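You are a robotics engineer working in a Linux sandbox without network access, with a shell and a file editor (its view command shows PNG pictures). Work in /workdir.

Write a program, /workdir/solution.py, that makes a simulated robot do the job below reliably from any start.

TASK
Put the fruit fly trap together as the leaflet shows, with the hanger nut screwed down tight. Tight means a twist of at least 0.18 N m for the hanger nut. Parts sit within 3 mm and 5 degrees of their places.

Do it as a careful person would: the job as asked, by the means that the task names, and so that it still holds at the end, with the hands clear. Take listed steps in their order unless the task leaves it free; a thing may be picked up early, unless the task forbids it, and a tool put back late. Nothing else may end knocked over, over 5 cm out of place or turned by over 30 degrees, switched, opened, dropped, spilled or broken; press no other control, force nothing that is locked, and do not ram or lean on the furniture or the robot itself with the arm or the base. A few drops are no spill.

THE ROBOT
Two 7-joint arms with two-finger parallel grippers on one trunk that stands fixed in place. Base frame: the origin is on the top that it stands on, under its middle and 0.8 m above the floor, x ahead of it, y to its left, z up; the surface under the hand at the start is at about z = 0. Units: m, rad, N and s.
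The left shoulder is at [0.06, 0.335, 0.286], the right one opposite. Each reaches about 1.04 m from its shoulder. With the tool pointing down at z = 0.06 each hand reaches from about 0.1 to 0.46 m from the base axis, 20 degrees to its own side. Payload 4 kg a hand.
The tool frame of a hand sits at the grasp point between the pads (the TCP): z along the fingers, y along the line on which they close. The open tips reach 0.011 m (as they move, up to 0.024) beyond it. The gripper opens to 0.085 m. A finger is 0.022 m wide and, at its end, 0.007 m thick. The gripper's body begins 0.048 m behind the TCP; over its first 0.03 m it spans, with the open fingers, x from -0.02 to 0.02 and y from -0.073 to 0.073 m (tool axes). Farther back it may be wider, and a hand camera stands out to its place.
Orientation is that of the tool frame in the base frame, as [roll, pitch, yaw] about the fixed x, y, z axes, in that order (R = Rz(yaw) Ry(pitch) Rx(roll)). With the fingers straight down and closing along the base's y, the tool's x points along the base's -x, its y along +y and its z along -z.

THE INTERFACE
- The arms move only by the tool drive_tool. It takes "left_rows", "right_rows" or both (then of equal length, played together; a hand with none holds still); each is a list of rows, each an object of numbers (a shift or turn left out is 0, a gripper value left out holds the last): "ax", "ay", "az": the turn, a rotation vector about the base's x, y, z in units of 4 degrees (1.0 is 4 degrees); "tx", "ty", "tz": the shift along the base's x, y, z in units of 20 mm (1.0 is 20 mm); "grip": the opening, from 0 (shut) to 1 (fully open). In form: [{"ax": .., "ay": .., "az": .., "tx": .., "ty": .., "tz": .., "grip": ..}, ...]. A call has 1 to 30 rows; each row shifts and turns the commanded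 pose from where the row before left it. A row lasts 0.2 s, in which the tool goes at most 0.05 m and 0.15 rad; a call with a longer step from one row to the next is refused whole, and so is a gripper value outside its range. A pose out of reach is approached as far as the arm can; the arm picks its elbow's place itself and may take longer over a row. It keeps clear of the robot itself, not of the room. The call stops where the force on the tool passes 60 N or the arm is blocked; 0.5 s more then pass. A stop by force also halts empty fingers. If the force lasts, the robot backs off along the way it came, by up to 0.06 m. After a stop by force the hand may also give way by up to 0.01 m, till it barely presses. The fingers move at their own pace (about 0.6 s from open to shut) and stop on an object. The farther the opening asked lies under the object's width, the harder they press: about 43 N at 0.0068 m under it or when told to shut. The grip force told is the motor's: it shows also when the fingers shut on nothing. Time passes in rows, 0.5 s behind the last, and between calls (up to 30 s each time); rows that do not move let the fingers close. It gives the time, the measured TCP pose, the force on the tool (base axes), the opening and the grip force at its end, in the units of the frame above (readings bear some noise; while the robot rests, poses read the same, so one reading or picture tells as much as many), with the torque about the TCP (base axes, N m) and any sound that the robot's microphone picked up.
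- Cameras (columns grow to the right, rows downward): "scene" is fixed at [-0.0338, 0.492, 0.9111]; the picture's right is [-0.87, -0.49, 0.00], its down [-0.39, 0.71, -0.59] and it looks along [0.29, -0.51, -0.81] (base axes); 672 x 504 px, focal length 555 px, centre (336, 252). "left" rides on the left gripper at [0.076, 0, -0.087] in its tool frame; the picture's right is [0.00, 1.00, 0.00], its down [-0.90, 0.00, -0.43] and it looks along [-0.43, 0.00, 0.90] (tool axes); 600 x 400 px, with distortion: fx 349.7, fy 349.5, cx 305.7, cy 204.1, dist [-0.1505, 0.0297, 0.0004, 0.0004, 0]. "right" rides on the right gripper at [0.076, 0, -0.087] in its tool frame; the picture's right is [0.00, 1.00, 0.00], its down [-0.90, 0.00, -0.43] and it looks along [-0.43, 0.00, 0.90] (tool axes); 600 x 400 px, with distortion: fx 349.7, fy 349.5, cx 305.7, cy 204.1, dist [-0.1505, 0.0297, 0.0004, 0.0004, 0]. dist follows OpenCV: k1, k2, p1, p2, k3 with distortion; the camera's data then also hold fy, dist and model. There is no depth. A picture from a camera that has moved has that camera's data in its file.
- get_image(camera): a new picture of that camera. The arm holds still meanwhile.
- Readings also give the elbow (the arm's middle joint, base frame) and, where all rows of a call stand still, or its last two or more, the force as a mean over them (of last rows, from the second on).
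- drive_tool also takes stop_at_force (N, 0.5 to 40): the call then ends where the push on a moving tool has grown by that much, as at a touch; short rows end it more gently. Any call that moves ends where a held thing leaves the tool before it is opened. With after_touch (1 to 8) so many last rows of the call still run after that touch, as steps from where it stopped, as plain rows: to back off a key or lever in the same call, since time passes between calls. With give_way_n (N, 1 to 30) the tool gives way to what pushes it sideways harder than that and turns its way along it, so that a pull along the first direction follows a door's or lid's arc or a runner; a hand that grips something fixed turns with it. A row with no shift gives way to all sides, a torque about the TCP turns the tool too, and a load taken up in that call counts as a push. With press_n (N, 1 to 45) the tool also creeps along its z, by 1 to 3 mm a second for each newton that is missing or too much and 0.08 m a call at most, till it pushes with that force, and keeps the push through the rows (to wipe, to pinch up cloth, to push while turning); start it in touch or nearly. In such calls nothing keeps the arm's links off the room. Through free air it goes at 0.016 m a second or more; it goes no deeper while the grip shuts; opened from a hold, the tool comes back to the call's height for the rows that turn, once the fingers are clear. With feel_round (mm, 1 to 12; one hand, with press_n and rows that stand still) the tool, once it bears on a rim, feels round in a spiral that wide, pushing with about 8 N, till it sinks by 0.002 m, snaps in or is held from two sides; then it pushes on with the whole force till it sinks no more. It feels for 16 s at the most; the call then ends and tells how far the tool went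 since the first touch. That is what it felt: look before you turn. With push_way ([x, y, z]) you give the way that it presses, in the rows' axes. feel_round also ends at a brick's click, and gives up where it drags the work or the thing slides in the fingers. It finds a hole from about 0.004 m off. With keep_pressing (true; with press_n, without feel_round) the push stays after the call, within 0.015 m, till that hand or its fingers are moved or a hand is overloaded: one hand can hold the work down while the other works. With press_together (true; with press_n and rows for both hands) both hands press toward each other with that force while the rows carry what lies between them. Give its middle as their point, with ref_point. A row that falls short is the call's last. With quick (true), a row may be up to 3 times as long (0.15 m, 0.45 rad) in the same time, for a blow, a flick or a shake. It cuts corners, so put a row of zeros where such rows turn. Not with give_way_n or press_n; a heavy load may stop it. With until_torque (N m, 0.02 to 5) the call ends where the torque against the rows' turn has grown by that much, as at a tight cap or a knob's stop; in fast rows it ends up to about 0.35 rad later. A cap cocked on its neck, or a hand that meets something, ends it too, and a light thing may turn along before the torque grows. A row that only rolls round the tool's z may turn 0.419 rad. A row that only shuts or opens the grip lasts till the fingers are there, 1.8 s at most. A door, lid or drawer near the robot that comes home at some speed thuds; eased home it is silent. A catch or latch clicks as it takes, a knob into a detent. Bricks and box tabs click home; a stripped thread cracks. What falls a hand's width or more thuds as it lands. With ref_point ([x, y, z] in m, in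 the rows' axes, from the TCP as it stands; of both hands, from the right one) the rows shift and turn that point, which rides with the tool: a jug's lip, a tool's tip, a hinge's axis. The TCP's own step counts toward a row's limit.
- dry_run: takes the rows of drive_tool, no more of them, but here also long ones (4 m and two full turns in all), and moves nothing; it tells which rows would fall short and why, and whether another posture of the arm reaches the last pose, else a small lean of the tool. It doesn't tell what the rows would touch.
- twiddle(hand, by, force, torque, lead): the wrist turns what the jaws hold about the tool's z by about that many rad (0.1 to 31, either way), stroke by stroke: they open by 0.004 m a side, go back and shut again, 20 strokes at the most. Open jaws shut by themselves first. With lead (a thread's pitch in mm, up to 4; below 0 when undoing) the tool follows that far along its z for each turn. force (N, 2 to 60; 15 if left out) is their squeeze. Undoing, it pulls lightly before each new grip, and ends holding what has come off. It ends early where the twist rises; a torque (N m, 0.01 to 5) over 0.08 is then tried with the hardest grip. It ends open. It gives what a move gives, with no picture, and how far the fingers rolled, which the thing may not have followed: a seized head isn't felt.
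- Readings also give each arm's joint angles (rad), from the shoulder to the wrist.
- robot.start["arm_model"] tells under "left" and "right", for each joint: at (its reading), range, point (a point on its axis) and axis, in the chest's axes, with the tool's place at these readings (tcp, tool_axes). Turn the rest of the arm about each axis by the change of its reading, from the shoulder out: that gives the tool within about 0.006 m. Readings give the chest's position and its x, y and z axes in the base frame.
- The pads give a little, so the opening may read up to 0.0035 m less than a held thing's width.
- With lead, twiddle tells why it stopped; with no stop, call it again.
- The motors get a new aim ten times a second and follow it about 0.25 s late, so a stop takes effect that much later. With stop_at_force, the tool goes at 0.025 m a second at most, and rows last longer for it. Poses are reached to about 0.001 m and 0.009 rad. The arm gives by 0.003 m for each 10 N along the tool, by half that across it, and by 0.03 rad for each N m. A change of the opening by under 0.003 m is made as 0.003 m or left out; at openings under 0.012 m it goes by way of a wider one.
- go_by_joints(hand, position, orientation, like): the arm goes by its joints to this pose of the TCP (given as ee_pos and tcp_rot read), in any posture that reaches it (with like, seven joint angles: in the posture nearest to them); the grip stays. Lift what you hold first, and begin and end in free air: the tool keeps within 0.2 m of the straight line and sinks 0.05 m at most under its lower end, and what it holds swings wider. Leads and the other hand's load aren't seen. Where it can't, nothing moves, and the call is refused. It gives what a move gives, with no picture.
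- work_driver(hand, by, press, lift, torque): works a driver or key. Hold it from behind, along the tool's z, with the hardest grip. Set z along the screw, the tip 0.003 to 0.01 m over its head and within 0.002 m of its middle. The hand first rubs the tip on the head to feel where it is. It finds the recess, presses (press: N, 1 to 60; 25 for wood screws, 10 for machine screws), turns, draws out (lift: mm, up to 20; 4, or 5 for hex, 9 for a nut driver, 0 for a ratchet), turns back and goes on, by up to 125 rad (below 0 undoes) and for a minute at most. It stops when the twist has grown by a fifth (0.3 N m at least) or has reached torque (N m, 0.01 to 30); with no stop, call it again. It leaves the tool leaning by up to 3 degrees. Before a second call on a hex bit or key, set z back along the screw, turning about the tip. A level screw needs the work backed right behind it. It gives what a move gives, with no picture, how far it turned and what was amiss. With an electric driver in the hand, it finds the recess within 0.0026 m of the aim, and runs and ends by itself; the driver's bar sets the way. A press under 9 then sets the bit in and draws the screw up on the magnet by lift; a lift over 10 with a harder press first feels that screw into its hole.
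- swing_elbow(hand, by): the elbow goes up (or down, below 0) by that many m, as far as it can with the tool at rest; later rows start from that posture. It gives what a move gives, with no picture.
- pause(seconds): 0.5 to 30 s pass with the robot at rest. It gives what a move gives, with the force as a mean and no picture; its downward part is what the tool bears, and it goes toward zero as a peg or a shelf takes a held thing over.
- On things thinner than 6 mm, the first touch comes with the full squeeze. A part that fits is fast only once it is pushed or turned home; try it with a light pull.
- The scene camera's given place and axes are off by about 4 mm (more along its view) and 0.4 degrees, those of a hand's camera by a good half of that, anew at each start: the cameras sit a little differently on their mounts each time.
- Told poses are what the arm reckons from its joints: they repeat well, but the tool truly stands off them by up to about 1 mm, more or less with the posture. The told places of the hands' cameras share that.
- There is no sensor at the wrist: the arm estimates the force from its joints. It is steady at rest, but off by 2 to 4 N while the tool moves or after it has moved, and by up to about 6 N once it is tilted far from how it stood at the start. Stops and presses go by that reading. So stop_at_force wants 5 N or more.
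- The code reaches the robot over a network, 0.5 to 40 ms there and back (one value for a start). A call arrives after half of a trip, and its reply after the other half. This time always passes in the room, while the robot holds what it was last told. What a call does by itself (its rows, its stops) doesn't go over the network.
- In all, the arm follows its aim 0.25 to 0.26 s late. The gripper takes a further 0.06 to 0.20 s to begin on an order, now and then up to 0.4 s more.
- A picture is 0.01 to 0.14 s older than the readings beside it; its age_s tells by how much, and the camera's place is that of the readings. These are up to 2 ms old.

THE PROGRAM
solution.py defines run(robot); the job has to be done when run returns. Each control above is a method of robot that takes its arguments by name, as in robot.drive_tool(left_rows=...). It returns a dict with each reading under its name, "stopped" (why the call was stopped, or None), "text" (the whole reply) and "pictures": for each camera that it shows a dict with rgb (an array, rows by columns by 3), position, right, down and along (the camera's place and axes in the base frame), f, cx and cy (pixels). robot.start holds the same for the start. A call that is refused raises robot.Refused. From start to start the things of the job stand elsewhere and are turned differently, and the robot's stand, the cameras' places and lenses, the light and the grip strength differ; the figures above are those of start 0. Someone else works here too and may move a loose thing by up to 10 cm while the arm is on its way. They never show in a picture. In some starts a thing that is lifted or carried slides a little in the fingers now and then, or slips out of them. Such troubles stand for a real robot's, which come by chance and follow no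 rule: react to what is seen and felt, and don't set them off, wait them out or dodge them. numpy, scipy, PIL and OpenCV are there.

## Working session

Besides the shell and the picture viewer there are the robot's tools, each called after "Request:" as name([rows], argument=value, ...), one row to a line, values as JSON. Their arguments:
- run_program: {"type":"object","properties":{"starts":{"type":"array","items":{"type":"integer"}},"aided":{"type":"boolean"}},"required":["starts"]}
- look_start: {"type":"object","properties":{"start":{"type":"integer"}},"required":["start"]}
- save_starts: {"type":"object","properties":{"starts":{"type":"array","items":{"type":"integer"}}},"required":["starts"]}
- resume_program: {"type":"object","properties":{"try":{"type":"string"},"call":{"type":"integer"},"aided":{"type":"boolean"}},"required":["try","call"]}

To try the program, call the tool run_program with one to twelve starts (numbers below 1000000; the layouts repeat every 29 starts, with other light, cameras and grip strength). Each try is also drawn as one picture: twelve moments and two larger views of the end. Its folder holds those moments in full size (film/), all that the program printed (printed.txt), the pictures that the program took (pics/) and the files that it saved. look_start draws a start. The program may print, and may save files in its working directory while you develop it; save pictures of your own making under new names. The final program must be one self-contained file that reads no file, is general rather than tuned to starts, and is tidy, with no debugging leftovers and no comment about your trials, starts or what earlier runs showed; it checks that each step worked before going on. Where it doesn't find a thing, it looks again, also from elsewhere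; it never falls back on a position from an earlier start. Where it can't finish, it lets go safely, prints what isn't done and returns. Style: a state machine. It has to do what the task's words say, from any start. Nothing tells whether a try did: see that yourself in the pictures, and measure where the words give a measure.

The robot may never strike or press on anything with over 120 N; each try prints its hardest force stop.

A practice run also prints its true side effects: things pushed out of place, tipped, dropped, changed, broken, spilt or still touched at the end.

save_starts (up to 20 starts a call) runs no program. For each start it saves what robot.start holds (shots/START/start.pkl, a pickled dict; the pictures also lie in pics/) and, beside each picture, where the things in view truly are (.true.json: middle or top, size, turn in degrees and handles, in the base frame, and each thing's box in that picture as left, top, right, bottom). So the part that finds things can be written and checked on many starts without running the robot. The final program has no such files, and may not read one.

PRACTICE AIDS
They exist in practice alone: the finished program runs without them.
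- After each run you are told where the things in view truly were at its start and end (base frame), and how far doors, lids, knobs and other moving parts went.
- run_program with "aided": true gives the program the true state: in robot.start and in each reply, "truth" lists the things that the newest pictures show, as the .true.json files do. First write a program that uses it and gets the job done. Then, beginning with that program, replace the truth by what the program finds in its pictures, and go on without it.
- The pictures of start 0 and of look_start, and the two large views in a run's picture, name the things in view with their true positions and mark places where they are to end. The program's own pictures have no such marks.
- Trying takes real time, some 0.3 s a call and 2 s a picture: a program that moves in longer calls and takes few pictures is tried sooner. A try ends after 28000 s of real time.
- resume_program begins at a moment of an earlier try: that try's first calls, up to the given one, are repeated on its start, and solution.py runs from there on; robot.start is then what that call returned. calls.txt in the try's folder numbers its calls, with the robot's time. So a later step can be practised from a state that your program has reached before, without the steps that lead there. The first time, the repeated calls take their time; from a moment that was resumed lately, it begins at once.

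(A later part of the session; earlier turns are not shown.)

```bash
cd /workdir; cat src/h_job.py
```

```text
# ---------------------------------------------------------------- the job

State = Enum("State", "SURVEY LOCATE APPROACH GRASP SET_DOWN ALIGN THREAD TIGHTEN INSPECT RECOVER DONE")

# Parts that are easily told come first, so that their edges are not taken for those of the others.
SEEK_ORDER = (PLATE, SHIELD, HOLDER, RING, STRAINER, SLEEVE, NUT)
# Where to try the rod's tip next when a part's hole has missed it.
PROBES = [np.zeros(3)] + [radius * MM * euler("z", angle)[:, 0] for radius, angles in
                          ((2.2, range(0, 360, 60)), (4, range(30, 360, 60))) for angle in angles]
TIGHT = 0.34
MOST_STEPS, MOST_TROUBLES, MOST_STROKES = 45, 9, 18


class Job:
    """The state machine. Each state's method does one step, checks it, and names the next state."""

    def __init__(self, robot):
        self.robot = robot
        self.arms = [Arm(robot, "left"), Arm(robot, "right")]
        self.bench = Bench()
        self.planner = Planner(self.arms, self.bench)
        self.todo = list(ORDER)
        self.choice = Choice(0.0, self.arms[0], self.arms[0].aim)
        self.hold = None
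        self.surveyed = self.tightened = False
        self.steps, self.troubles, self.failed_in = 0, 0, None

    @property
    def part(self):
        return self.todo[0]

    @property
    def arm(self):
        return self.choice.arm

    def run(self):
        state = State.SURVEY
        while state is not State.DONE and self.steps < MOST_STEPS and self.troubles < MOST_TROUBLES:
            self.steps += 1
            try:
                state = getattr(self, state.name.lower())()
            except Exception as trouble:  # whatever has gone wrong, the hand must be got clear
                print(f"{self.part.name}, {state.name.lower()}: {trouble}")
                self.troubles += 1
                self.failed_in = self.failed_in if state is State.RECOVER else state
                state = State.RECOVER
        self.finish()

    # ---- moving and looking

    def travel(self, arm, goal, halt=None):
        """Goes up, over in the posture that suits the goal, and down to the goal or to a halt on the way there."""
        halt = halt or goal
        arm.rise()
        holding = self.hold and self.hold.arm is arm
        load = self.hold.held.place(self.part.shape.ring_points[::5]) if holding else np.empty((0, 3))
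        for station in self.planner.route(arm, goal, arm.high(halt), load):
            arm.swing(*station)
        arm.head_for(arm.high(halt))
        if halt.p[2] < arm.TRAVEL_HEIGHT - 0.002:
            arm.confirm(arm.high(halt))
            if arm.creep(halt, force=12):
                raise Trouble("the hand met something on its way down")

    def go(self, choice):
        """Takes the other arm out of the way and the chosen one to its pose, or over it where it is to grip."""
        if choice.cost == np.inf:
            raise Trouble("no pose of either hand will do")
        for arm in self.arms:
            if arm is not choice.arm and not arm.parked:
                self.travel(arm, arm.parking)
        self.choice = choice
        self.travel(choice.arm, choice.hand, hovering(choice.hand) if choice.grip else None)

    def look_over(self, arm, spots, lean=25):
        """Yields pictures of the work place round those spots that this arm's camera gets to."""
        for spot in spots:
            choice = self.planner.vantage(arm, np.r_[spot, BOARD_TOP], arm.TRAVEL_HEIGHT, lean)
            if choice.cost < np.inf:
                self.go(choice)
                yield arm.look()

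    def look_for(self, part, spot):
        """Looks at this spot and then all over the work place, at a new slant each time, till the part is found."""
        lean = (25, 0, 45)[self.troubles % 3]
        for arm in sorted(self.arms, key=lambda arm: arm is not self.arm):
            spots = [spot] * (arm is self.arm) + list(self.bench.lookouts(arm.side))
            views = []
            for view in self.look_over(arm, spots, lean):
                views = views[-1:] + [view]
                if self.seek(part, [views]):
                    return
        self.bench.decoys.clear()
        raise Trouble(f"the {part.name} is not to be seen")

    def look_round(self, spot):
        """Two pictures of a spot from different sides, so that the arm's shadow does not lie on it in both."""
        views, headings = [], HEADINGS
        for _ in range(2):
            choice = self.planner.vantage(self.arm, np.r_[spot, BOARD_TOP], self.arm.TRAVEL_HEIGHT, -10, headings)
            if choice.cost < np.inf:
                self.go(choice)
                views.append(self.arm.look())
                headings = HEADINGS[np.abs(wrapped(HEADINGS - heading_of(choice.hand.R))) > 80]
        return views

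    def look_closely(self, choice):
        """Two pictures of the part from where the hand hovers for this grasp; other parts in them are measured anew."""
        things, views = self.bench.things, []
        self.go(choice)
        self.arm.grip(OPEN)
        for hand in self.planner.close_ups(self.arm, self.arm.aim, (choice.hand @ choice.held).place(self.part.shape.ring_points)):
            self.arm.head_for(hand)
            views.append(self.arm.look())
        for waiting in (other for other in SEEK_ORDER if other in self.todo[1:] and other.name in things):
            self.seek(waiting, [views], things[waiting.name][1])
        return views

    def look_at_trap(self, axes):
        """Two pictures of the trap from different sides, with the hand turned alike, and like this if it can be."""
        arm, options = self.arm, SPINS @ axes
        costs, places = self.planner.viewing(arm, options)
        best = (costs + np.abs(wrapped(HEADINGS)) / 20).argmin()
        if costs[best] == np.inf:
            raise Trouble("the camera has no room to look at the trap")
        views = []
        arm.rise()
        for place in sorted(places[best], key=lambda place: np.linalg.norm(place - arm.aim.p)):
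            hand = Pose(place, options[best])
            if arm.aim.near(hand, 0.35, 0.2):
                arm.head_for(hand)
            else:
                self.travel(arm, hand)
            views.append(arm.look())
        return views

    def seek(self, part, sets, last=None):
        """Looks for a loose part in these sets of pictures and notes where it is; tells whether it was found.

        With the pose in which it was last, the search keeps to its surroundings, and less evidence will do right there.
        """
        low, high = (last.p[:2] - 0.13, last.p[:2] + 0.13) if last else self.bench.extent()
        found = max((search([view.without(self.bench.others(part)) for view in views], part, self.bench, low, high)
                     for views in sets), key=lambda found: found.support)
        expected = last and found.pose and np.linalg.norm(found.pose.p - last.p) < 0.006
        if found.support < part.sure * (0.75 if expected else 1):
            return False
        self.bench.things[part.name] = (part.shape, found.pose)
        return True

    def find_trap(self, views, *other_shapes):
        """Measures where the trap stands; tells how far that is from where it was thought to be."""
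        known, pose = self.bench.things[BASE.name]
        views = [view.without(self.bench.others(BASE) + self.load(view)) for view in views]
        found = max((fit(views, shape, scan(views, shape, pose, across).pose, (0.003, 0.003, 0.002, 0.01, 0.01, 0.01))
                     for shape in (known, *other_shapes) for across in (0.003, 0.12)), key=lambda found: found.support)
        if found.support < BASE.seated:
            raise Trouble("the trap is not to be seen")
        self.bench.things[BASE.name] = (known, Pose(np.r_[found.pose.p[:2], self.bench.level(found.pose.p)], pose.R))
        return np.linalg.norm((found.pose.p - pose.p)[:2])

    def load(self, view):
        return [(self.part.shape, view.hand @ self.hold.held)] if self.hold else []

    def measure_held(self, view):
        """Measures how the part sits in the fingers."""
        if not self.arm.holds(self.hold.grip):
            raise Trouble("it has left the fingers")
        shape, pose = self.load(view)[0]
        starts = [scan([view], shape, pose.shifted(-slid * UP), 0.006, view.camera.R.T[:2]).pose for slid in (0, 0.005, 0.01)]
        fits = [fit([view], shape, start, (0.0015, 0.0007, 0.0015, 0.5, 3.0, 0.5), view.hand.R) for start in [pose] + starts]
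        found = max(fits, key=lambda found: found.support * (1 - 15 * np.linalg.norm(found.pose.p - pose.p)))
        if found.support >= 0.3:
            self.hold = self.hold._replace(held=view.hand.inverse() @ found.pose)

    def let_go(self):
        self.arm.grip(self.hold.grip.opening)
        self.hold = None

    # ---- the states

    def survey(self):
        """Finds the base, calibrates both cameras on it, and finds the board and the parts."""
        self.bench.things.clear()
        self.look_for(BASE, self.bench.board)
        self.bench.board = self.bench.trap().p[:2]
        sets = []
        for arm in self.arms:
            self.calibrate(arm)
            sets.append(list(self.look_over(arm, self.bench.lookouts(arm.side)[:2])))
        self.bench.board = board_middle(sum(sets, []), self.bench.board)
        for part in SEEK_ORDER:
            self.seek(part, sets)
        self.surveyed, self.troubles = True, 0
        return State.APPROACH

    def calibrate(self, arm):
        """Works out how the camera sits on its mount from pictures of the base from all round."""
        views, trap = [], Pose(np.r_[self.bench.trap().p[:2], BOARD_TOP], np.eye(3))
        for headings in (HEADINGS[4:9], HEADINGS[16:21]):
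            self.go(self.planner.vantage(arm, trap.at(0.05), 0.16, -18, headings))
            views.append(arm.look())
        views += self.look_at_trap(hand_axes(heading_of(arm.aim.R), 37))
        found = fit(views, BASE.shape, trap, (0.005, 0.005, 0.0002, 0.01, 0.01, 0.01, 0.005, 0.005, 0.005, 0.7, 0.7, 0.7),
                    spreads=(14, 12, 10, 8, 6, 5, 4, 3, 2, 1.5, 1, 1))
        if found.support < BASE.sure:
            raise Trouble("the pictures of the base do not agree")
        arm.mount_error = arm.mount_error @ found.mount
        self.bench.things[BASE.name] = (BASE.shape, found.pose)

    def locate(self):
        """Looks for the part, beginning where it was last."""
        _, last = self.bench.things.pop(self.part.name, (None, self.arm.pose))
        self.look_for(self.part, last.p[:2])
        return State.APPROACH

    def approach(self):
        """Hovers over the part and measures it from two sides, till the grasp stays the same."""
        part, things = self.part, self.bench.things
        if part.name not in things:
            return State.LOCATE
        for _ in range(4):
            pose = things[part.name][1]
            planned = self.planner.pickup(part, pose)
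            views = self.look_closely(planned) if planned.grip else []
            middle = pose.at(part.shape.height / 2)[:2]
            if not (self.bench.on_rod(pose) or self.seek(part, [views], pose) or self.seek(part, [self.look_round(middle)], pose)):
                self.bench.decoys.append((*middle, 0.02))
                raise Trouble("it is not where it was seen")
            choice = self.planner.pickup(part, things[part.name][1], planned)
            if not (planned.grip or choice.grip):
                self.bench.decoys.append((*middle, 0.02))
                raise Trouble("neither hand has room to take it")
            if planned.grip and choice.grip and choice.hand.near(planned.hand, 0.025, 0.6):
                if not self.arm.aim.near(hovering(choice.hand), 0.12, 0.6):
                    self.go(choice)
                self.choice = choice
                return State.GRASP
        raise Trouble("it does not keep its place")

    def grasp(self):
        """Goes down round the part, makes sure that it is still there, and shuts the fingers."""
        arm, part, (_, _, hand, grip, held) = self.arm, self.part, self.choice
        arm.grip(grip.opening)
        arm.reach(hovering(hand))
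        if (arm.creep(poised(hand)) or arm.creep(hand)) and not arm.pose.near(hand, 0.002, 0.05):
            raise Trouble("the fingers met something on the way down")
        found = fit([arm.look()], part.shape, hand @ held, (0.002, 0.002, 0.0005, 0.3, 0.3, 0.01))
        shift = (found.pose.p - (hand @ held).p) * (1, 1, 0)
        if found.support < 0.5 * part.sure or np.linalg.norm(shift) > 0.006:
            raise Trouble("it is not between the fingers")
        if np.linalg.norm(shift) > 0.0012:
            arm.reach(arm.aim.shifted(shift))
        arm.grip(0.0)
        if not arm.holds(grip):
            self.bench.decoys += [(*(hand @ held).at(part.shape.height / 2)[:2], 0.02)] * (arm.opening < 0.002)
            raise Trouble(f"the fingers shut to {arm.opening / MM:.1f} mm")
        self.hold = self.choice
        if not self.bench.on_rod(self.bench.things.pop(part.name)[1]):
            arm.reach(hovering(arm.aim), step=0.02)
        elif part is NUT:
            return State.TIGHTEN
        return State.ALIGN if grip in part.grips else State.SET_DOWN

    def set_down(self):
        """Sets the part down on a free spot, upright if the grip allows."""
        arm, part = self.arm, self.part
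        self.measure_held(arm.look())
        choice = self.planner.set_down(arm, part, self.hold.grip, self.hold.held)
        self.go(choice)
        pose = choice.hand @ self.hold.held
        self.measure_held(arm.look())
        hand = pose @ self.hold.held.inverse()
        arm.reach(hovering(hand))
        touched = arm.creep(hand.shifted(0.008 * UP)) or arm.lower(0.014, step=0.002)
        if not arm.holds(self.hold.grip) or (touched and arm.pose.p[2] > hand.p[2] + 0.014):
            raise Trouble("it did not get down to the board")
        self.let_go()
        self.bench.things[part.name] = (part.shape, landed(part.shape, pose))
        arm.reach(poised(arm.aim), hovering(arm.aim), step=0.02)
        return State.APPROACH

    def align(self):
        """Measures the trap with the hand turned as it will be on the rod, so that the camera's errors cancel."""
        for _ in range(3):
            choice = self.planner.at_rod(self.arm, self.part, self.hold.grip, self.hold.held)
            if choice.cost == np.inf:
                return State.SET_DOWN
            self.choice = choice
            views = self.look_at_trap(choice.hand.R)
            self.measure_held(views[-1])
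            if self.find_trap(views) < 0.015:
                return State.THREAD
        raise Trouble("the trap does not keep its place")

    def thread(self):
        """Lowers the part over the rod and down to its seat."""
        arm, part, trap, tip = self.arm, self.part, self.bench.trap(), BASE.shape.height
        axes, seat = (self.choice.hand @ self.choice.held).R, part.seat + part.short

        def hand_at(height, aside=0.0):
            return Pose(trap.at(height) + aside, axes) @ self.hold.held.inverse()

        def foot():
            return (arm.pose @ self.hold.held).p[2] - trap.p[2]

        over = tip + 0.018
        self.travel(arm, hand_at(seat), hand_at(over))
        self.measure_held(arm.look())
        if part is NUT:
            arm.reach(hand_at(over, 0.008 * axes[:, 0]))
            if not arm.lower(over - tip + 0.012, step=0.002):
                raise Trouble("the rod's tip is not under it")
            tip, over = foot(), foot() + 0.004
            arm.reach(arm.aim.shifted(0.005 * UP))
        entry = 0.008 if part is NUT else min(tip - seat - 0.008, 0.02)
        for probe in PROBES:
            arm.reach(hand_at(over, probe))
            if not arm.lower(over - tip + entry, step=0.002) or (part is NUT and foot() < tip - 0.002):
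                break
            over = max(foot(), tip) + 0.004
            arm.reach(arm.aim.shifted((over - foot()) * UP))
        else:
            raise Trouble("its hole does not find the rod")
        if not arm.holds(self.hold.grip):
            raise Trouble("it has left the fingers")
        if part is NUT:
            return State.TIGHTEN
        for nudge in PROBES[:7]:
            arm.reach(hand_at(foot(), probe + nudge))
            touched = arm.lower(max(foot() - seat - 0.008, 0.0)) or arm.lower(foot() - seat + 0.012 * (not part.short), 0.002)
            if not touched or foot() < seat + 0.003:
                break
            arm.reach(arm.aim.shifted(0.004 * UP))
        if not (touched or part.short):
            raise Trouble("it meets no seat")
        self.let_go()
        return State.INSPECT

    def tighten(self):
        """Screws the nut down in half turns, pressing on it so that the base does not turn along."""
        arm, grip, axis = self.arm, self.hold.grip, None
        bearing = math.degrees(math.atan2(*(arm.pose.p - arm.chain.shoulder)[1::-1]))
        loose = [0.05]
        for stroke in range(MOST_STROKES):
            limit = np.median(loose) + TIGHT
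            while (left := 90 + wrapped(heading_of(arm.pose.R) - bearing)) > 5:
                if arm.twist(left, 12 if stroke < 3 else 25, until_torque=TIGHT) or arm.torque[2] > limit:
                    if np.mean([(arm.twist(3, 32), arm.torque[2])[1] for _ in range(4)]) > limit:
                        self.tightened = True
                        self.let_go()
                        return State.INSPECT
            loose.append(arm.torque[2])
            if axis is None:
                axis = arm.pose.p + arm.pose.R[:, 0] * self.hold.held.at(NUT.shape.height / 2)[0]
            place, heading = np.r_[axis[:2], arm.pose.p[2]], heading_of(arm.pose.R)
            arm.grip(grip.opening)
            arm.head_for(arm.aim.shifted(0.02 * UP))
            arm.reach(*(Pose(place + 0.004 * UP, hand_axes(heading + angle, 0)) for angle in (90, 180)),
                      Pose(place, hand_axes(heading + 180, 0)))
            arm.grip(0.0)
            if not arm.holds(grip):
                raise Trouble("the fingers have lost the eye")
        raise Trouble("it does not come tight")

    def inspect(self):
        """Looks whether the part has come to its seat."""
        part = self.part
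        self.arm.rise()
        views = self.look_at_trap(hand_axes(heading_of(self.arm.aim.R), 25))
        grown = Shape(*self.bench.things[BASE.name][0].sections, *part.shape.raised(part.seat))
        self.find_trap(views, grown)
        trap = self.bench.trap()
        found = on_the_rod(views, part, trap)
        if found.support < part.seated:
            raise Trouble("it is not on the trap")
        off = found.pose.p - trap.at(part.seat)
        if np.abs(off).max() > 0.003 or found.pose.tilt() > 4 or (part is NUT and not self.tightened):
            self.bench.things[part.name] = (part.shape, found.pose)
            raise Trouble(f"it sits {np.linalg.norm(off) / MM:.1f} mm and {found.pose.tilt():.0f} degrees off its seat")
        self.bench.things[BASE.name] = (grown, trap)
        print(f"{part.name}: in place")
        self.todo.pop(0)
        self.steps = self.troubles = 0
        self.planner.failures.clear()
        self.bench.decoys.clear()
        return State.APPROACH if self.todo else State.DONE

    def recover(self):
        """Gets the hand clear after a step has failed, and takes the job up where it can."""
        arm = self.arm
        self.planner.failures.append(self.choice)
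        arm.drive([{}])
        arm.aim = arm.pose
        if self.hold and arm.holds(self.hold.grip) and self.failed_in is not State.TIGHTEN:
            arm.rise()
            return State.ALIGN if self.troubles % 2 and self.hold.grip in self.part.grips else State.SET_DOWN
        self.hold = None
        if arm.opening < OPEN - 0.01:
            arm.grip(self.choice.grip.opening if self.choice.grip else OPEN)
        if self.failed_in is State.GRASP and arm.aim.p[2] < poised(self.choice.hand).p[2]:
            arm.head_for(poised(self.choice.hand), step=0.02)
        arm.rise()
        if not self.surveyed:
            return State.SURVEY
        if self.failed_in in (State.LOCATE, State.THREAD, State.TIGHTEN):
            return State.INSPECT
        return State.APPROACH if self.failed_in in (State.GRASP, State.INSPECT) else State.LOCATE

    def finish(self):
        """Puts down what is still held, takes the hands away, and says what is not done."""
        try:
            if self.hold and self.failed_in is not State.TIGHTEN and self.arm.holds(self.hold.grip):
                self.set_down()
        except (Trouble, self.robot.Refused):
            self.arm.lower(self.arm.pose.p[2])
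        if self.hold:
            self.let_go()
        try:
            self.travel(self.arm, self.arm.parking)
        except (Trouble, self.robot.Refused) as trouble:
            print(f"The hand stays where it is: {trouble}")
        missing = ", ".join(part.name for part in self.todo)
        print(f"Not done: {missing}." if missing else "The trap is together and the hanger nut is tight.")


def run(robot):
    Job(robot).run()
```

```bash
cd /workdir; cat src/a_geometry.py src/b_shapes.py
```

```text
"""Assembles the fruit fly trap: threads its parts onto the base's rod and screws the nut tight.

The parts are turned bodies, so each is found and measured by fitting the outline of its profile
to the edges in the hand cameras' pictures. Grips and arm postures are chosen by reach and
clearance. A state machine takes one part after the other and checks every step.
"""
import copy
import math
from collections import namedtuple
from enum import Enum

import cv2
import numpy as np
from scipy.spatial.transform import Rotation

MM = 0.001
OPEN = 0.085
UP = np.array([0.0, 0.0, 1.0])
BOARD_HALF, BOARD_TOP = np.array([0.095, 0.38]), 0.015


# ---------------------------------------------------------------- geometry

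class Pose(namedtuple("Pose", "p R")):
    """A frame, or an array of frames: origin p and axes as the columns of R."""

    def __matmul__(self, other):
        return Pose(self.p + (self.R @ other.p[..., None])[..., 0], self.R @ other.R)

    def inverse(self):
        back = np.swapaxes(self.R, -1, -2)
        return Pose(-(back @ self.p[..., None])[..., 0], back)

    def place(self, points):
        return points @ np.swapaxes(self.R, -1, -2) + self.p[..., None, :]

    def at(self, height):
        return self.p + height * self.R[..., 2]

    def shifted(self, by):
        return Pose(self.p + by, self.R)

    def pick(self, index):
        return Pose(self.p[index], self.R[index])

    def near(self, other, distance, angle):
        return ((np.linalg.norm(self.p - other.p, axis=-1) < distance)
                & (np.linalg.norm(turn_between(self.R, other.R), axis=-1) < angle))

    def tilt(self):
        return math.degrees(math.acos(np.clip(self.R[2, 2], -1, 1)))


def stacked(poses):
    return Pose(np.array([pose.p for pose in poses]), np.array([pose.R for pose in poses]))


def unit(v):
    return v / np.maximum(np.linalg.norm(v, axis=-1, keepdims=True), 1e-12)


def turn(vector):
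    return Rotation.from_rotvec(vector).as_matrix()


def turn_between(start, end):
    return Rotation.from_matrix(end @ np.swapaxes(start, -1, -2)).as_rotvec()


def euler(axes, *degrees):
    return Rotation.from_euler(axes, degrees, degrees=True).as_matrix().reshape(3, 3)


def hand_axes(heading, lean):
    """Tool axes with the fingers down, leaning by `lean` degrees toward the camera's side."""
    return euler("ZYX", heading, -lean, 180)


def heading_of(axes):
    return math.degrees(math.atan2(axes[0, 1], -axes[1, 1]))


def wrapped(degrees):
    return (degrees + 180) % 360 - 180


def fingertip(opening):
    """How far the fingertips reach beyond the TCP at this opening."""
    return math.sqrt(0.0572 ** 2 - (0.0371 - (OPEN - max(opening, 0.011)) / 2) ** 2) - 0.0326


# ---------------------------------------------------------------- the parts

# How each material differs from the grey surroundings in RGB: not at all where that depends on the light.
TINTS = {
    "ground": (0, 0, 0), "red": (1, -0.5, -0.5), "green": (-0.2, 0.4, -0.2), "yellow": (0.5, 0.5, -1),
    "purple": (0.15, -0.35, 0.2), "black": (-0.3, -0.3, -0.3), "steel": (0, 0, 0), "grid": (0, 0, 0), "clear": (0, 0, 0),
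}
MATERIALS = list(TINTS)
TINT_TABLE = np.array(list(TINTS.values()))

Outline = namedtuple("Outline", "points tangents tints")


class Shape:
    """A turned body, given as (material, polygon of (radius, height) in mm) sections."""

    def __init__(self, *sections, eye=None):
        self.sections, self.eye = sections, eye
        sides = [(*a, *b, MATERIALS.index(material), section) for section, (material, polygon) in enumerate(sections)
                 for a, b in zip(polygon, polygon[1:] + polygon[:1]) if a[0] or b[0]]
        table = np.array(sides, float)
        self.r0, self.z0, self.r1, self.z1 = table[:, :4].T * MM
        self.material = table[:, 4].astype(int)
        self.material[(self.material == MATERIALS.index("grid")) & (self.r0 == self.r1)] = MATERIALS.index("black")
        self.solid = self.material != MATERIALS.index("clear")
        self.slope = np.arctan2(self.z1 - self.z0, self.r1 - self.r0)
        self.radius = self.r0.max()
        self.height = (eye[0] + eye[1] + eye[2]) * MM if eye else self.z0.max()
        rings = [(r, z, m, s, a) for r, z, m, s in zip(self.r0, self.z0, self.material, table[:, 5]) if r > 0
                 for a in np.linspace(0, 2 * np.pi, int(np.clip(1500 * r, 14, 56)), endpoint=False)]
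        r, z, self.ring_material, self.ring_section, angle = np.array(rings).T
        self.ring_points = np.column_stack([r * np.cos(angle), r * np.sin(angle), z])
        self.bulk = np.vstack([self.ring_points, self.height * UP])
        self.ring_tangents = np.column_stack([-np.sin(angle), np.cos(angle), 0 * z])

    def raised(self, height):
        return [(material, [(r, z + height / MM) for r, z in polygon]) for material, polygon in self.sections]

    def reversed(self, pose):
        """The pose in which the turned body takes the same room, end for end."""
        return pose @ Pose(self.z0.max() * UP, euler("x", 180))

    def _hits(self, eye, rays, piercing=False):
        """For each ray, the distance to the first side and that side's index (-1: none); piercing rays pass clear sides."""
        rise = self.z1 - self.z0
        flat = np.abs(rise) < 1e-9
        k = (self.r1 - self.r0) / np.where(flat, 1, rise)
        dx, dy, dz = rays.T[:, :, None]
        r_eye = self.r0 + k * (eye[2] - self.z0)
        a = dx * dx + dy * dy - (k * dz) ** 2
        b = eye[0] * dx + eye[1] * dy - r_eye * k * dz
        c = eye[0] ** 2 + eye[1] ** 2 - r_eye ** 2
        with np.errstate(invalid="ignore", divide="ignore"):
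            root = np.sqrt(b * b - a * c)
            t = np.where(flat, (self.z0 - eye[2]) / dz, [(-b - root) / a, (-b + root) / a])
            share = np.where(flat, (np.hypot(eye[0] + t * dx, eye[1] + t * dy) - self.r0) / (self.r1 - self.r0),
                             (eye[2] + t * dz - self.z0) / rise)
            t = np.where((t > 0) & (share >= 0) & (share <= 1) & (self.solid | ~np.c_[piercing]), t, np.inf).min(0)
        distance = t.min(1)
        return distance, np.where(np.isfinite(distance), t.argmin(1), -1)

    def _flanks(self, eye):
        """Points on the lines along which the cylinders and cones turn away from the eye."""
        found = [np.empty((0, 7))]
        for r0, z0, r1, z1, material in zip(self.r0, self.z0, self.r1, self.z1, self.material):
            if abs(z1 - z0) < 6 * MM:
                continue
            cosine = (r0 + (r1 - r0) * (eye[2] - z0) / (z1 - z0)) / max(math.hypot(*eye[:2]), 1e-9)
            if abs(cosine) < 0.97:
                count = int(min(abs(z1 - z0) / (3 * MM), 16) * math.hypot(*unit(eye)[:2])) + 2
                share = (np.arange(count)[:, None] + 0.5) / count
                for angle in math.atan2(eye[1], eye[0]) + np.array([-1, 1]) * math.acos(cosine):
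                    a, b = (np.array([r * math.cos(angle), r * math.sin(angle), z]) for r, z in ((r0, z0), (r1, z1)))
                    found.append(np.c_[a + share * (b - a), np.tile([*unit(b - a), material], (count, 1))])
        return np.vstack(found)

    def _eye_outline(self, eye):
        """Both edges of the ring that stands on the nut in its x-z plane."""
        height, radius, wire = np.array(self.eye) * MM
        angle = np.radians(np.arange(-30, 211, 12))
        middle = np.column_stack([radius * np.cos(angle), 0 * angle, height + radius * np.sin(angle)])
        along = np.column_stack([-np.sin(angle), 0 * angle, np.cos(angle)])
        side = unit(np.cross(middle - eye, along))
        points, along = np.vstack([middle - wire * side, middle + wire * side]), np.vstack([along, -along])
        distance, behind = self._hits(eye, unit(points - eye))
        gaps = np.linalg.norm(np.cross(middle[None] - eye, unit(points - eye)[:, None]), axis=2).min(1)
        seen = (distance > np.linalg.norm(points - eye, axis=1)) & (gaps > 0.8 * wire)
        tints = np.where(behind[:, None] < 0, TINTS["black"], 0.0)
        return points[seen], along[seen], tints[seen]

    def outline(self, eye):
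        """The edges seen from the eye (in the body's frame), with the change of tint across each."""
        flanks = self._flanks(eye)
        points, tangents = np.vstack([self.ring_points, flanks[:, :3]]), np.vstack([self.ring_tangents, flanks[:, 3:6]])
        clear = np.r_[self.ring_material, flanks[:, 6]] == MATERIALS.index("clear")
        side = 0.2 * MM * unit(np.cross(points - eye, tangents))
        (far_a, a), (far_b, b) = (self._hits(eye, unit(points + s * side - eye), clear) for s in (-1, 1))
        seen = np.maximum(far_a, far_b) > np.linalg.norm(points - eye, axis=1) - MM
        material_a, material_b = (np.where(i < 0, 0, self.material[i]) for i in (a, b))
        alike = (material_a == material_b) & ((a < 0) | (np.abs(np.sin(self.slope[a] - self.slope[b])) < 0.2))
        tints = np.where(clear[:, None], 0.0, TINT_TABLE[material_b] - TINT_TABLE[material_a])
        keep = seen & (clear | ~alike)
        parts = [(points[keep], tangents[keep], tints[keep])] + ([self._eye_outline(eye)] if self.eye else [])
        points, tangents, tints = (np.vstack(column) for column in zip(*parts))
        return Outline(points, tangents, unit(tints))


def tube(inner, outer, bottom, top):
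    return [(inner, bottom), (outer, bottom), (outer, top), (inner, top)]


# A way to hold a part: the hand's lean from the part's axis (degrees), the height on the part and
# the distance from its axis of the point held, how far behind the fingertips that point lies,
# the part's width there, the opening with which the fingers go round it, and the hand's roll
# (degrees) away from closing across the axis.
Grip = namedtuple("Grip", "lean height aside depth width opening roll", defaults=(0,))

# How a part shows from above: its colour or pattern, at which height and between which radii.
Cue = namedtuple("Cue", "kind level inner outer")

# seat: the height of its foot above the base's when it is in place.  short: how far above its seat
# the hand stops lowering it.  tilts: how it may come to rest.  sure, seated: the support that its
# outline needs to be believed where it lies about, and on its seat.  grips: those with which it
# can go onto the rod.  handling: those with which it can only be moved or stood up.
Part = namedtuple("Part", "name shape seat short tilts cues sure seated grips handling two_ended", defaults=((), (), False))


def grips(leans, *millimetres):
    return tuple(Grip(lean, *np.array(millimetres) * MM) for lean in leans)


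def endwise(length, depth=4):
    """The grips on both ends of a part that lies on its flank."""
    return tuple(Grip(90, *np.array([length / 2, 0, depth, length, length + 15]) * MM, roll) for roll in (90, -90))


BASE = Part(
    "base", Shape(("red", [(0, 0), (48.9, 0), (48.9, 35.5), (46.3, 35.5), (46.3, 29.5), (42.3, 29.5), (41, 3), (9, 3),
                           (9, 16), (0, 16)]), ("steel", tube(0, 3.7, 16, 157))),
    seat=0.0, short=0.0, tilts=(0,), cues=[Cue("red", 0.025, 0, 0.049)], sure=0.45, seated=0.27)
STRAINER = Part(
    "strainer disc", Shape(("grid", tube(4.3, 10.3, 0, 24)),
                           *(("grid", tube(r - 1.3, r + 1.3, 0, 2.6)) for r in (16.2, 23.6, 31.1, 38.7))),
    seat=0.016, short=0.004, tilts=(0, 14, 144, 180), cues=[Cue("rings", 0.002, 0.013, 0.041)], sure=0.3, seated=0.33,
    grips=grips((37, 46), 21, 0, 10, 20.5, 40),
    handling=grips((18, 0, -18), 18, 0, 8, 20.5, 40) + grips((-90, -80), 19, 0, 3, 20.5, 36))
HOLDER = Part(
    "lure holder", Shape(("yellow", [(4.4, 0), (20.7, 0), (20.7, 20), (17.8, 20), (17.8, 2.8), (4.4, 2.8)])),
    seat=0.04, short=0.0, tilts=(0, 35, 90, 145, 180), cues=[Cue("yellow", 0.012, 0, 0.021)], sure=0.45, seated=0.35,
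    grips=grips((37, 46, 55), 16, 0, 9, 42, 60),
    handling=grips((18, 0, -18, -35, 70, 90, 110), 14, 0, 7, 42, 60) + grips((128, 137, 146), 6, 0, 7, 42, 60) + endwise(20))
RING = Part(
    "lure ring", Shape(("purple", [(4.3, 0), (14.2, 0), (15, 0.8), (15, 31.2), (14.2, 32), (4.3, 32)])),
    seat=0.043, short=0.007, tilts=(0, 45, 90), cues=[Cue("purple", 0.018, 0, 0.017)], sure=0.36, seated=0.38,
    grips=grips((37, 46, 55), 27, 0, 8, 29.5, 48),
    handling=grips((18, 0, -18, -35, 68, 90, -60, -75), 22, 0, 6, 29.5, 46) + endwise(32), two_ended=True)
SLEEVE = Part(
    "sleeve", Shape(("clear", tube(41.8, 44.4, 0, 68))),
    seat=0.03, short=0.0, tilts=(0, 10, 90), cues=[Cue("rings", 0.068, 0.04, 0.046), Cue("haze", 0.04, 0.035, 0.07)],
    sure=0.36, seated=0.53, grips=grips((22,), 58, 43.6, 9, 4.5, 22) + grips((22,), 58, -43.6, 9, 4.5, 22),
    handling=grips((0, 34), 58, 43.6, 9, 4.5, 22) + grips((0, 34), 58, -43.6, 9, 4.5, 22) + endwise(68, -30), two_ended=True)
PLATE = Part(
    "entry plate", Shape(("red", [(4.3, 0), (41, 0), (41, 7.5), (48, 7.5), (48, 9), (12.6, 9), (12.6, 32), (4.3, 32)])),
    seat=0.092, short=0.0, tilts=(0, 12, 147, 180), cues=[Cue("red", 0.01, 0, 0.048)], sure=0.5, seated=0.45,
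    grips=grips((37, 46), 28, 0, 10, 25, 44),
    handling=grips((18, 0, -18), 25, 0, 8, 25, 44) + grips((-90, -80), 25, 0, 3, 25, 40))
SHIELD = Part(
    "rain shield", Shape(("green", [(4.3, 14), (55, 0), (57.8, 0), (57.8, 2.2), (11.6, 16.2), (11.6, 36), (4.3, 36)])),
    seat=0.11, short=0.0, tilts=(0, 10, 144, 180), cues=[Cue("green", 0.008, 0, 0.058)], sure=0.35, seated=0.35,
    grips=grips((37, 46), 33, 0, 10, 24.5, 44),
    handling=grips((18, 0, -18), 31, 0, 8, 24.5, 44) + grips((-90, -80), 30, 0, 3, 24.5, 40))
NUT = Part(
    "hanger nut", Shape(("black", [(4, 0), (13.9, 0), (13.9, 16), (12, 17.8), (0, 17.8), (0, 12), (4, 12)]), eye=(26, 8.5, 2.3)),
    seat=0.146, short=0.007, tilts=(0, 90, 118), cues=[Cue("dark", 0.014, 0, 0.016)], sure=0.52, seated=0.4,
    grips=grips((0,), 27, 0, 8, 4.8, 38),
    handling=(grips((55, 64, -26, -35), 14.5, 0, 6, 27.4, 43)
              + grips((77, 90, 105, 120, 133, 145, -60, -75, -90, -108, -125), 9, 0, 5, 27.4, 41) + endwise(36.8)))
ORDER = (STRAINER, HOLDER, RING, SLEEVE, PLATE, SHIELD, NUT)
```

```bash
cd /workdir; cat src/c_vision.py src/d_find.py
```

```text
# ---------------------------------------------------------------- seeing

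# A finger as boxes: half thickness, from and to outward of its pad, from and to behind its tip.
FINGER_BOXES = np.array([(12, -0.5, 9.5, 45, -1.5), (12, 0, 16, 45, 10), (15, 0, 25, 62, 37), (12, 15, 38, 90, 45),
                         (12, 30, 58, 95, 52), (21, -1, 22, 95, 52)]) * MM


def told_camera(picture):
    return Pose(np.array(picture["position"]), np.column_stack([picture[k] for k in ("right", "down", "along")]))


class Sight:
    """What a hand's camera takes in from one place, with its own fingers in the way."""

    def __init__(self, picture, camera, hand, opening):
        self.picture, self.camera, self.hand, self.opening = picture, camera, hand, opening
        self.focal = np.array([picture["f"], picture.get("fy", picture["f"])])
        self.centre = np.array([picture["cx"], picture["cy"]]) - 0.5
        self.lens = np.array(picture.get("dist", np.zeros(5)), float)
        self.size = np.array(picture["rgb"].shape[1::-1])
        self.hidden = np.zeros(self.size[::-1], np.uint8)

    def without(self, things):
        """The same sight, less the parts of the picture that these (shape, pose) pairs cover."""
        rest = copy.copy(self)
        rest.hidden = self.hidden.copy()
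        for shape, pose in things:
            pixels = self.project(pose.place(shape.ring_points)).astype(np.int32)
            for section in np.unique(shape.ring_section[shape.ring_material != MATERIALS.index("clear")]):
                hull = cv2.convexHull(pixels[shape.ring_section == section])
                cv2.fillConvexPoly(rest.hidden, hull, 1)
                cv2.polylines(rest.hidden, [hull], True, 1, 8)
        return rest

    def project(self, points):
        seen = (points - self.camera.p) @ self.camera.R
        x, y = np.moveaxis(seen[..., :2] / np.maximum(seen[..., 2:], 0.01), -1, 0)
        k1, k2, p1, p2, k3 = self.lens
        r2 = np.minimum(x * x + y * y, 2.0)
        gain = 1 + r2 * (k1 + r2 * (k2 + r2 * k3))
        bent = [x * gain + 2 * p1 * x * y + p2 * (r2 + 2 * x * x), y * gain + p1 * (r2 + 2 * y * y) + 2 * p2 * x * y]
        return np.stack(bent, -1) * self.focal + self.centre

    def shows(self, points):
        """Which points lie in the picture and not behind a finger."""
        pixels = self.project(points)
        seen = ((pixels > 4) & (pixels < self.size - 5)).all(-1) & (sample(self.hidden, pixels) == 0)
        eye, ends = (self.camera.p - self.hand.p) @ self.hand.R, (points - self.hand.p) @ self.hand.R
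        half, tip = self.opening / 2, fingertip(self.opening)
        for side in (-1, 1):
            for thick, inner, outer, back, front in FINGER_BOXES:
                box = np.array([(-thick, side * (half + inner), tip - back), (thick, side * (half + outer), tip - front)])
                with np.errstate(divide="ignore", invalid="ignore"):
                    a, b = ((corner - eye) / (ends - eye) for corner in box)
                seen &= np.minimum(a, b).max(-1) > np.minimum(np.maximum(a, b).min(-1), 1.05)
        return seen

    def edges_of(self, shape, pose):
        """The shape's visible edge points, their normals in the picture and the tints across them."""
        outline = shape.outline((self.camera.p - pose.p) @ pose.R)
        points = pose.place(outline.points)
        seen = self.shows(points)
        along = unit(self.project(points + 1e-4 * outline.tangents @ pose.R.T) - self.project(points))
        return outline.points[seen], (along[:, ::-1] * (-1, 1))[seen], outline.tints[seen]


class View(Sight):
    """A sight with its picture."""

    def __init__(self, picture, camera, hand, opening):
        super().__init__(picture, camera, hand, opening)
        rgb = picture["rgb"].astype(np.float32)
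        cast = np.median((rgb[::4, ::4] + 1) / (rgb[::4, ::4].mean(2, keepdims=True) + 1), axis=(0, 1))
        self.smooth = cv2.GaussianBlur(rgb / np.clip(cast, 0.9, 1.1), (0, 0), 0.7)
        self.lifted = 20 * np.sqrt(self.smooth + 5)
        self.tones = np.log(cv2.GaussianBlur(self.smooth, (0, 0), 2) + 10)

    def contrast(self, pixels, normals, tints, reach):
        """The expected kind of colour step across each edge point, in grey levels."""
        a, b = (sample(self.lifted, pixels + s * reach * normals) for s in (-1, 1))
        step = b - a
        plain = 0.6 * np.linalg.norm(step, axis=-1)
        return np.where(tints.any(-1), np.maximum((step * tints).sum(-1), 0), plain)


def sample(image, pixels):
    grid = pixels.reshape(-1, pixels.shape[-2], 2).astype(np.float32)
    values = cv2.remap(image, grid, None, cv2.INTER_LINEAR, borderMode=cv2.BORDER_REPLICATE)
    return values.reshape(pixels.shape[:-1] + image.shape[2:])


def strength(contrast):
    return contrast ** 2 / (contrast ** 2 + 7.0 ** 2)


def nearest_edges(view, pixels, normals, tints, spread):
    """Along each normal, the distance to the likeliest edge and that edge's strength."""
    offsets = np.arange(-2.5 * spread - 1, 2.5 * spread + 1.01, 0.5)
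    line = pixels[:, None] + offsets[:, None] * normals[:, None]
    sideways = (normals[:, ::-1] * (-1, 1))[:, None]
    profile = sum(view.contrast(line + s * sideways, normals[:, None], tints[:, None], 0.9) for s in (-1, 0, 1)) / 3
    before, here, after = profile[:, :-2], profile[:, 1:-1], profile[:, 2:]
    merit = np.sqrt(here) * ((here >= before) & (here > after)) * np.exp(-0.5 * (offsets[1:-1] / spread) ** 2)
    best = np.arange(len(pixels)), merit.argmax(1)
    fraction = 0.25 * (before - after)[best] / np.minimum((before - 2 * here + after)[best], -1e-6)
    return offsets[1:-1][best[1]] + np.clip(fraction, -0.25, 0.25), strength(here[best]) * (merit[best] > 0)


# support: the share of the outline that has an edge under it.  evidence: also grows with the
# outline's length.  mount: how the camera sits off its told place, where that was left free.
Fit = namedtuple("Fit", "pose support evidence mount", defaults=(None,))
NOTHING = Fit(None, 0.0, -np.inf)


def fit(views, shape, pose, slack, frame=np.eye(3), spreads=(4, 3, 2, 1.5, 1, 1)):
    """Moves the pose till the outline lies on the pictures' edges.

    slack gives how far it may be off: three shifts (m) and three turns (degrees) in `frame`,
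    and after them, to calibrate the camera, the same for its mount.
    """
    scale = np.reshape(slack, (-1, 2, 3)) * [[1], [math.pi / 180]]
    count, pivot = scale.size, pose.at(shape.height / 2)

    def moved(change):
        (shift, spin), *mount = scale * change.reshape(scale.shape)
        spin = turn(frame @ spin)
        return (Pose(pivot + frame @ shift + spin @ (pose.p - pivot), spin @ pose.R),
                *(Pose(shift, turn(spin)) for shift, spin in mount))

    def apparent(view, poses, mounts=None):
        return poses if mounts is None else view.camera @ (view.camera @ mounts).inverse() @ poses

    change = np.zeros(count)
    for spread in spreads:
        found = []
        trials = [stacked(poses) for poses in zip(*map(moved, change + 0.01 * np.eye(count + 1, count, -1)))]
        for view in views:
            poses = apparent(view, *trials)
            points, normals, tints = view.edges_of(shape, poses.pick(0))
            if len(points):
                pixels = view.project(poses.place(points))
                slopes = ((pixels[1:] - pixels[0]) * normals).sum(-1).T / 0.01
                found.append(np.column_stack([*nearest_edges(view, pixels[0], normals, tints, spread),
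                                              np.where(tints.any(1), 1.0, 0.5), slopes]))
        if sum(map(len, found)) < 15:
            return NOTHING._replace(pose=pose)
        found = np.vstack(found)
        (offsets, strengths, worth), slopes = found[:, :3].T, found[:, 3:]
        step = np.zeros(count)
        for _ in range(4):
            agree = strengths * worth / (1 + ((offsets - slopes @ step) / (0.6 * spread)) ** 2) ** 2
            weighted = slopes.T * agree * 300 * len(views) / worth.sum() / spread
            step = np.linalg.solve(weighted @ slopes + np.eye(count), weighted @ offsets - change)
        change += step
    backed = strengths * np.exp(-0.5 * (offsets - slopes @ step) ** 2)
    best, *mount = moved(change)
    return Fit(best, np.average(backed, weights=worth), worth @ (backed - 0.3), *mount)


# ---------------------------------------------------------------- finding

CELL = 0.0015


def shift_grid(across, step, axes=np.eye(3)[:2]):
    line = np.arange(-math.ceil(across / step), math.ceil(across / step) + 1) * step
    return np.stack(np.meshgrid(line, line), -1).reshape(-1, 2) @ axes


def scan(views, shape, pose, across, axes=np.eye(3)[:2]):
    """The best of the places near this pose, the turn left as it is."""
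    pixel = min(np.linalg.norm(pose.p - view.camera.p) / view.focal[0] for view in views)
    shifts, supports = shift_grid(across, 2.2 * pixel, axes), []
    for view in views:
        points, normals, tints = view.edges_of(shape, pose)
        if len(points) >= 15:
            thinned = slice(None, None, len(points) // 200 + 1)
            pixels = view.project(pose.place(points[thinned]) + shifts[:, None])
            contrast = view.contrast(pixels, normals[thinned], tints[thinned], 1.5)
            supports.append(np.average(strength(contrast / 2), 1, np.where(tints[thinned].any(1), 1.0, 0.5)))
    if not supports:
        return NOTHING._replace(pose=pose)
    support = np.mean(supports, 0)
    return Fit(pose.shifted(shifts[support.argmax()]), support.max(), 0.0)


def ring_kernel(inner, outer):
    reach = math.ceil(outer / CELL)
    x, y = np.mgrid[-reach:reach + 1, -reach:reach + 1] * CELL
    ring = (np.hypot(x, y) >= inner) & (np.hypot(x, y) <= outer)
    return (ring / ring.sum()).astype(np.float32), np.arctan2(y, x).astype(np.float32)


def cue_map(rgb, seen, cue):
    """How much each cell of a picture from straight above looks like the middle of a part."""
    grey = rgb.mean(2)
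    if cue.kind == "rings":
        dx, dy = (cv2.Sobel(grey, cv2.CV_32F, *order, scale=0.25) for order in ((0, 1), (1, 0)))
        edge, way = strength(np.hypot(dx, dy)) * seen, 2 * np.arctan2(dy, dx)
        ring, bearing = ring_kernel(cue.inner, cue.outer)
        return 2 * sum(cv2.filter2D(edge * wave(way), -1, ring * wave(2 * bearing)) for wave in (np.cos, np.sin))
    if cue.kind == "haze":
        green = np.log((rgb[..., 1] + 10) / (rgb[..., 0] + 10))
        green = np.clip((green - np.median(green[seen > 0.5]) if (seen > 0.5).any() else 0 * green) / 0.04, -0.5, 1) * seen
        inside, round_it = (cv2.filter2D(green, -1, ring_kernel(*radii)[0]) for radii in ((0, cue.inner), (0.8 * cue.outer, cue.outer)))
        return inside - round_it
    if cue.kind == "dark":
        level = np.log(grey + 10)
        disc = (ring_kernel(0, 1.5 * cue.outer)[0] > 0).astype(np.uint8)
        likely = np.clip(cv2.morphologyEx(level, cv2.MORPH_BLACKHAT, disc) / 0.7, 0, 1.3)
    else:
        chroma = rgb - grey[..., None]
        hue = unit(chroma) @ unit(np.array(TINTS[cue.kind]) - np.mean(TINTS[cue.kind]))
        likely = np.clip((hue - 0.75) / 0.15, 0, 1) * np.clip(np.linalg.norm(chroma, axis=2) / (grey + 30) / 0.12 - 0.5, 0, 1)
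    return cv2.GaussianBlur((likely * seen).astype(np.float32), (0, 0), 0.5 * cue.outer / CELL)


def likely_places(views, cue, bench, low, high):
    """A few places between these corners where the cue is strongest."""
    xs, ys = (np.arange(a - 0.04, b + 0.04, CELL) for a, b in zip(low, high))
    cells = np.stack(np.meshgrid(xs, ys, [BOARD_TOP + cue.level], indexing="ij"), -1)[:, :, 0]
    seen = [cv2.resize(view.shows(cells[::3, ::3]).astype(np.float32), cells.shape[1::-1]) for view in views]
    heat = sum(cue_map(sample(view.smooth, view.project(cells)), mask, cue) for view, mask in zip(views, seen))
    heat /= np.maximum(cv2.GaussianBlur(sum(seen), (0, 0), 0.5 * cue.outer / CELL), 1)
    peaks = (heat == cv2.dilate(heat, np.ones((15, 15)))) & (heat > 0.2)
    peaks &= ((cells[..., :2] > low) & (cells[..., :2] < high)).all(-1)
    peaks[peaks] = bench.may_hold(cells[peaks])
    order = np.argsort(-heat[peaks])[:4]
    return cells[peaks][order[heat[peaks][order] > 0.5 * heat[peaks].max(initial=0)]]


def resting(shape, axes, xy, level):
    """The pose in which a shape with these axes rests on the level, its middle over xy."""
    middle = axes[:, 2] * shape.height / 2
    return Pose(np.r_[xy[:2] - middle[:2], level - (shape.ring_points @ axes[2]).min()], axes)


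def settled(axes):
    """These axes, turned the short way till the z axis stands upright or lies level."""
    tilt = math.acos(np.clip(axes[2, 2], -1, 1))
    return turn(unit(np.cross(UP, axes[:, 2])) * (round(tilt / (math.pi / 2)) * math.pi / 2 - tilt)) @ axes


def landed(shape, pose, level=BOARD_TOP):
    """The pose on its foot or flank that a shape takes from this one."""
    return resting(shape, settled(pose.R), pose.at(shape.height / 2), level)


def resting_axes(part, tilt):
    """The ways in which a part may lie about at this tilt."""
    ends = 180 if part.two_ended and tilt == 90 else 360
    bearings = range(0, ends, 15 if tilt == 90 else 30 if tilt > 90 else 45) if tilt % 180 else (0,)
    spins = range(30, 181, 60 if tilt else 30) if part.shape.eye else (0,)
    return [euler("ZYZ", bearing, tilt, spin) for bearing in bearings for spin in spins]


def measure(views, part, pose, bench):
    """Fits a part freely, and again on its foot or flank where it may well rest like that."""
    spin = 20 if part.shape.eye else 0.01
    tilt = 8 if len(part.tilts) > 1 else 0.3
    free = fit(views, part.shape, pose, (0.004, 0.004, 0.004, tilt, tilt, spin), pose.R)
    rest = 90 * round(free.pose.tilt() / 90)
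    if abs(rest - free.pose.tilt()) > 20:
        return free
    rested = landed(part.shape, free.pose, bench.level(free.pose.at(part.shape.height / 2)))
    if rest == 90:
        frame = np.column_stack([rested.R[:, 2], np.cross(UP, rested.R[:, 2]), UP])
        flat = fit(views, part.shape, rested, (0.004, 0.004, 0.0003, spin, 0.1, 8), frame)
    else:
        flat = fit(views, part.shape, rested, (0.004, 0.004, 0.0003, 0.01, 0.01, spin))
    return flat if flat.support > 0.8 * free.support else free


def veiled(view, shape, pose):
    """The share of a clear shape's silhouette along which the picture is a little greener inside, and not much darker."""
    hull = cv2.convexHull(view.project(pose.place(shape.ring_points)).astype(np.int32))
    rim = np.argwhere(cv2.polylines(np.zeros_like(view.hidden), [hull], True, 1) > view.hidden)[:, ::-1]
    if len(rim) < 50:
        return 0.0
    middle = view.project(pose.at(shape.height / 2))
    inside, outside = (sample(view.tones, middle + scale * (rim - middle)) for scale in (0.88, 1.1))
    step = inside - outside
    return np.mean((step[:, 1] - step[:, 0] > 0.005) & (step.mean(1) > -0.2))


def examine(views, part, cue, place, bench):
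    """The best account of the part at about this place, however it may lie."""
    shape = part.shape
    views = [view for view in views if view.shows(place + shift_grid(shape.radius, 0.005)).mean() > 0.4]
    if not views:
        return NOTHING

    def judged(found):
        """A clear part on its flank has edges too faint to go by alone."""
        if shape.solid.any() or abs(found.pose.tilt() - 90) > 45:
            return found
        return found._replace(support=found.support + 0.6 * (np.mean([veiled(view, shape, found.pose) for view in views]) - 0.55))

    def scanned(axes):
        pose, ray = resting(shape, axes, place, bench.level(place)), place - np.mean([view.camera.p for view in views], 0)
        slip = ray * (pose.at(min(cue.level, shape.height))[2] - place[2]) / ray[2]
        return judged(scan(views, shape, pose.shifted(slip * (1, 1, 0)), 0.014))

    def best_from(poses, *fits):
        fits = [*fits, *(judged(measure(views, part, pose, bench)) for pose in poses)]
        return max((found for found in fits if bench.may_bear(shape, found.pose)), default=NOTHING,
                   key=lambda found: found.support * (1.1 if abs(wrapped(4 * found.pose.tilt())) < 4 else 1))

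    starts = []
    for tilt in part.tilts:
        tried = sorted(map(scanned, resting_axes(part, tilt)), key=lambda found: -found.support)
        starts += [found.pose for found in tried[:2 + len(tried) // 10]]
    best = best_from(starts)
    if best is NOTHING:
        return best
    alike = [best.pose @ Pose(np.zeros(3), euler("z", spin)) for spin in ((0, 60, 120) if shape.eye else (0,))]
    best = best_from(alike + [shape.reversed(pose) for pose in alike if 20 < pose.tilt() < 160], best)
    share = max(view.shows(best.pose.place(shape.ring_points)).mean() for view in views)
    return best._replace(support=best.support * min(share / 0.7, 1) * (1 if len(views) > 1 else 0.85))


def search(views, part, bench, low, high):
    """The best account of the part anywhere between these corners."""
    fits = (examine(views, part, cue, place, bench) for cue in part.cues if views
            for place in likely_places(views, cue, bench, low, high))
    return max(fits, key=lambda found: found.support, default=NOTHING)


def on_the_rod(views, part, trap):
    """The best account of the part on its seat or stuck above it, the seat given the benefit of the doubt."""
    spins = range(0, 180, 30) if part.shape.eye else (0,)
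    slack = (0.0007, 0.0007, 0.0015, 0.6, 0.6, 15 if part.shape.eye else 0.01)
    fits = [fit(views, part.shape, Pose(trap.at(part.seat + lift), euler("z", spin)), slack)
            for lift in (0, 0.006, 0.012) for spin in spins]
    return max(fits, key=lambda found: found.support * (1.15 if abs(found.pose.p - trap.at(part.seat))[2] < 0.003 else 1))


def board_middle(views, guess):
    """Where the board's outline, dark against the bench, fits best near this guess."""
    middle, shifts = np.r_[guess[:2], BOARD_TOP], np.arange(-0.11, 0.11, 0.002)
    for axis in (0, 1):
        across, along = np.eye(3)[axis], np.eye(3)[1 - axis]
        lines = middle + np.linspace(-0.9, 0.9, 40)[:, None] * BOARD_HALF[1 - axis] * along + shifts[:, None, None] * across
        score = np.zeros(len(shifts))
        for view in views:
            for side in (-1, 1):
                inner, outer = (lines + side * (BOARD_HALF[axis] + gap) * across for gap in (-0.004, 0.004))
                dark, light = (np.log(sample(view.smooth, view.project(line)).mean(-1) + 10) for line in (inner, outer))
                score += (np.clip(light - dark, 0, 0.4) * view.shows(inner) * view.shows(outer)).sum(1)
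        middle += across * np.average(shifts, weights=score >= 0.9 * score.max())
    return middle[:2]
```

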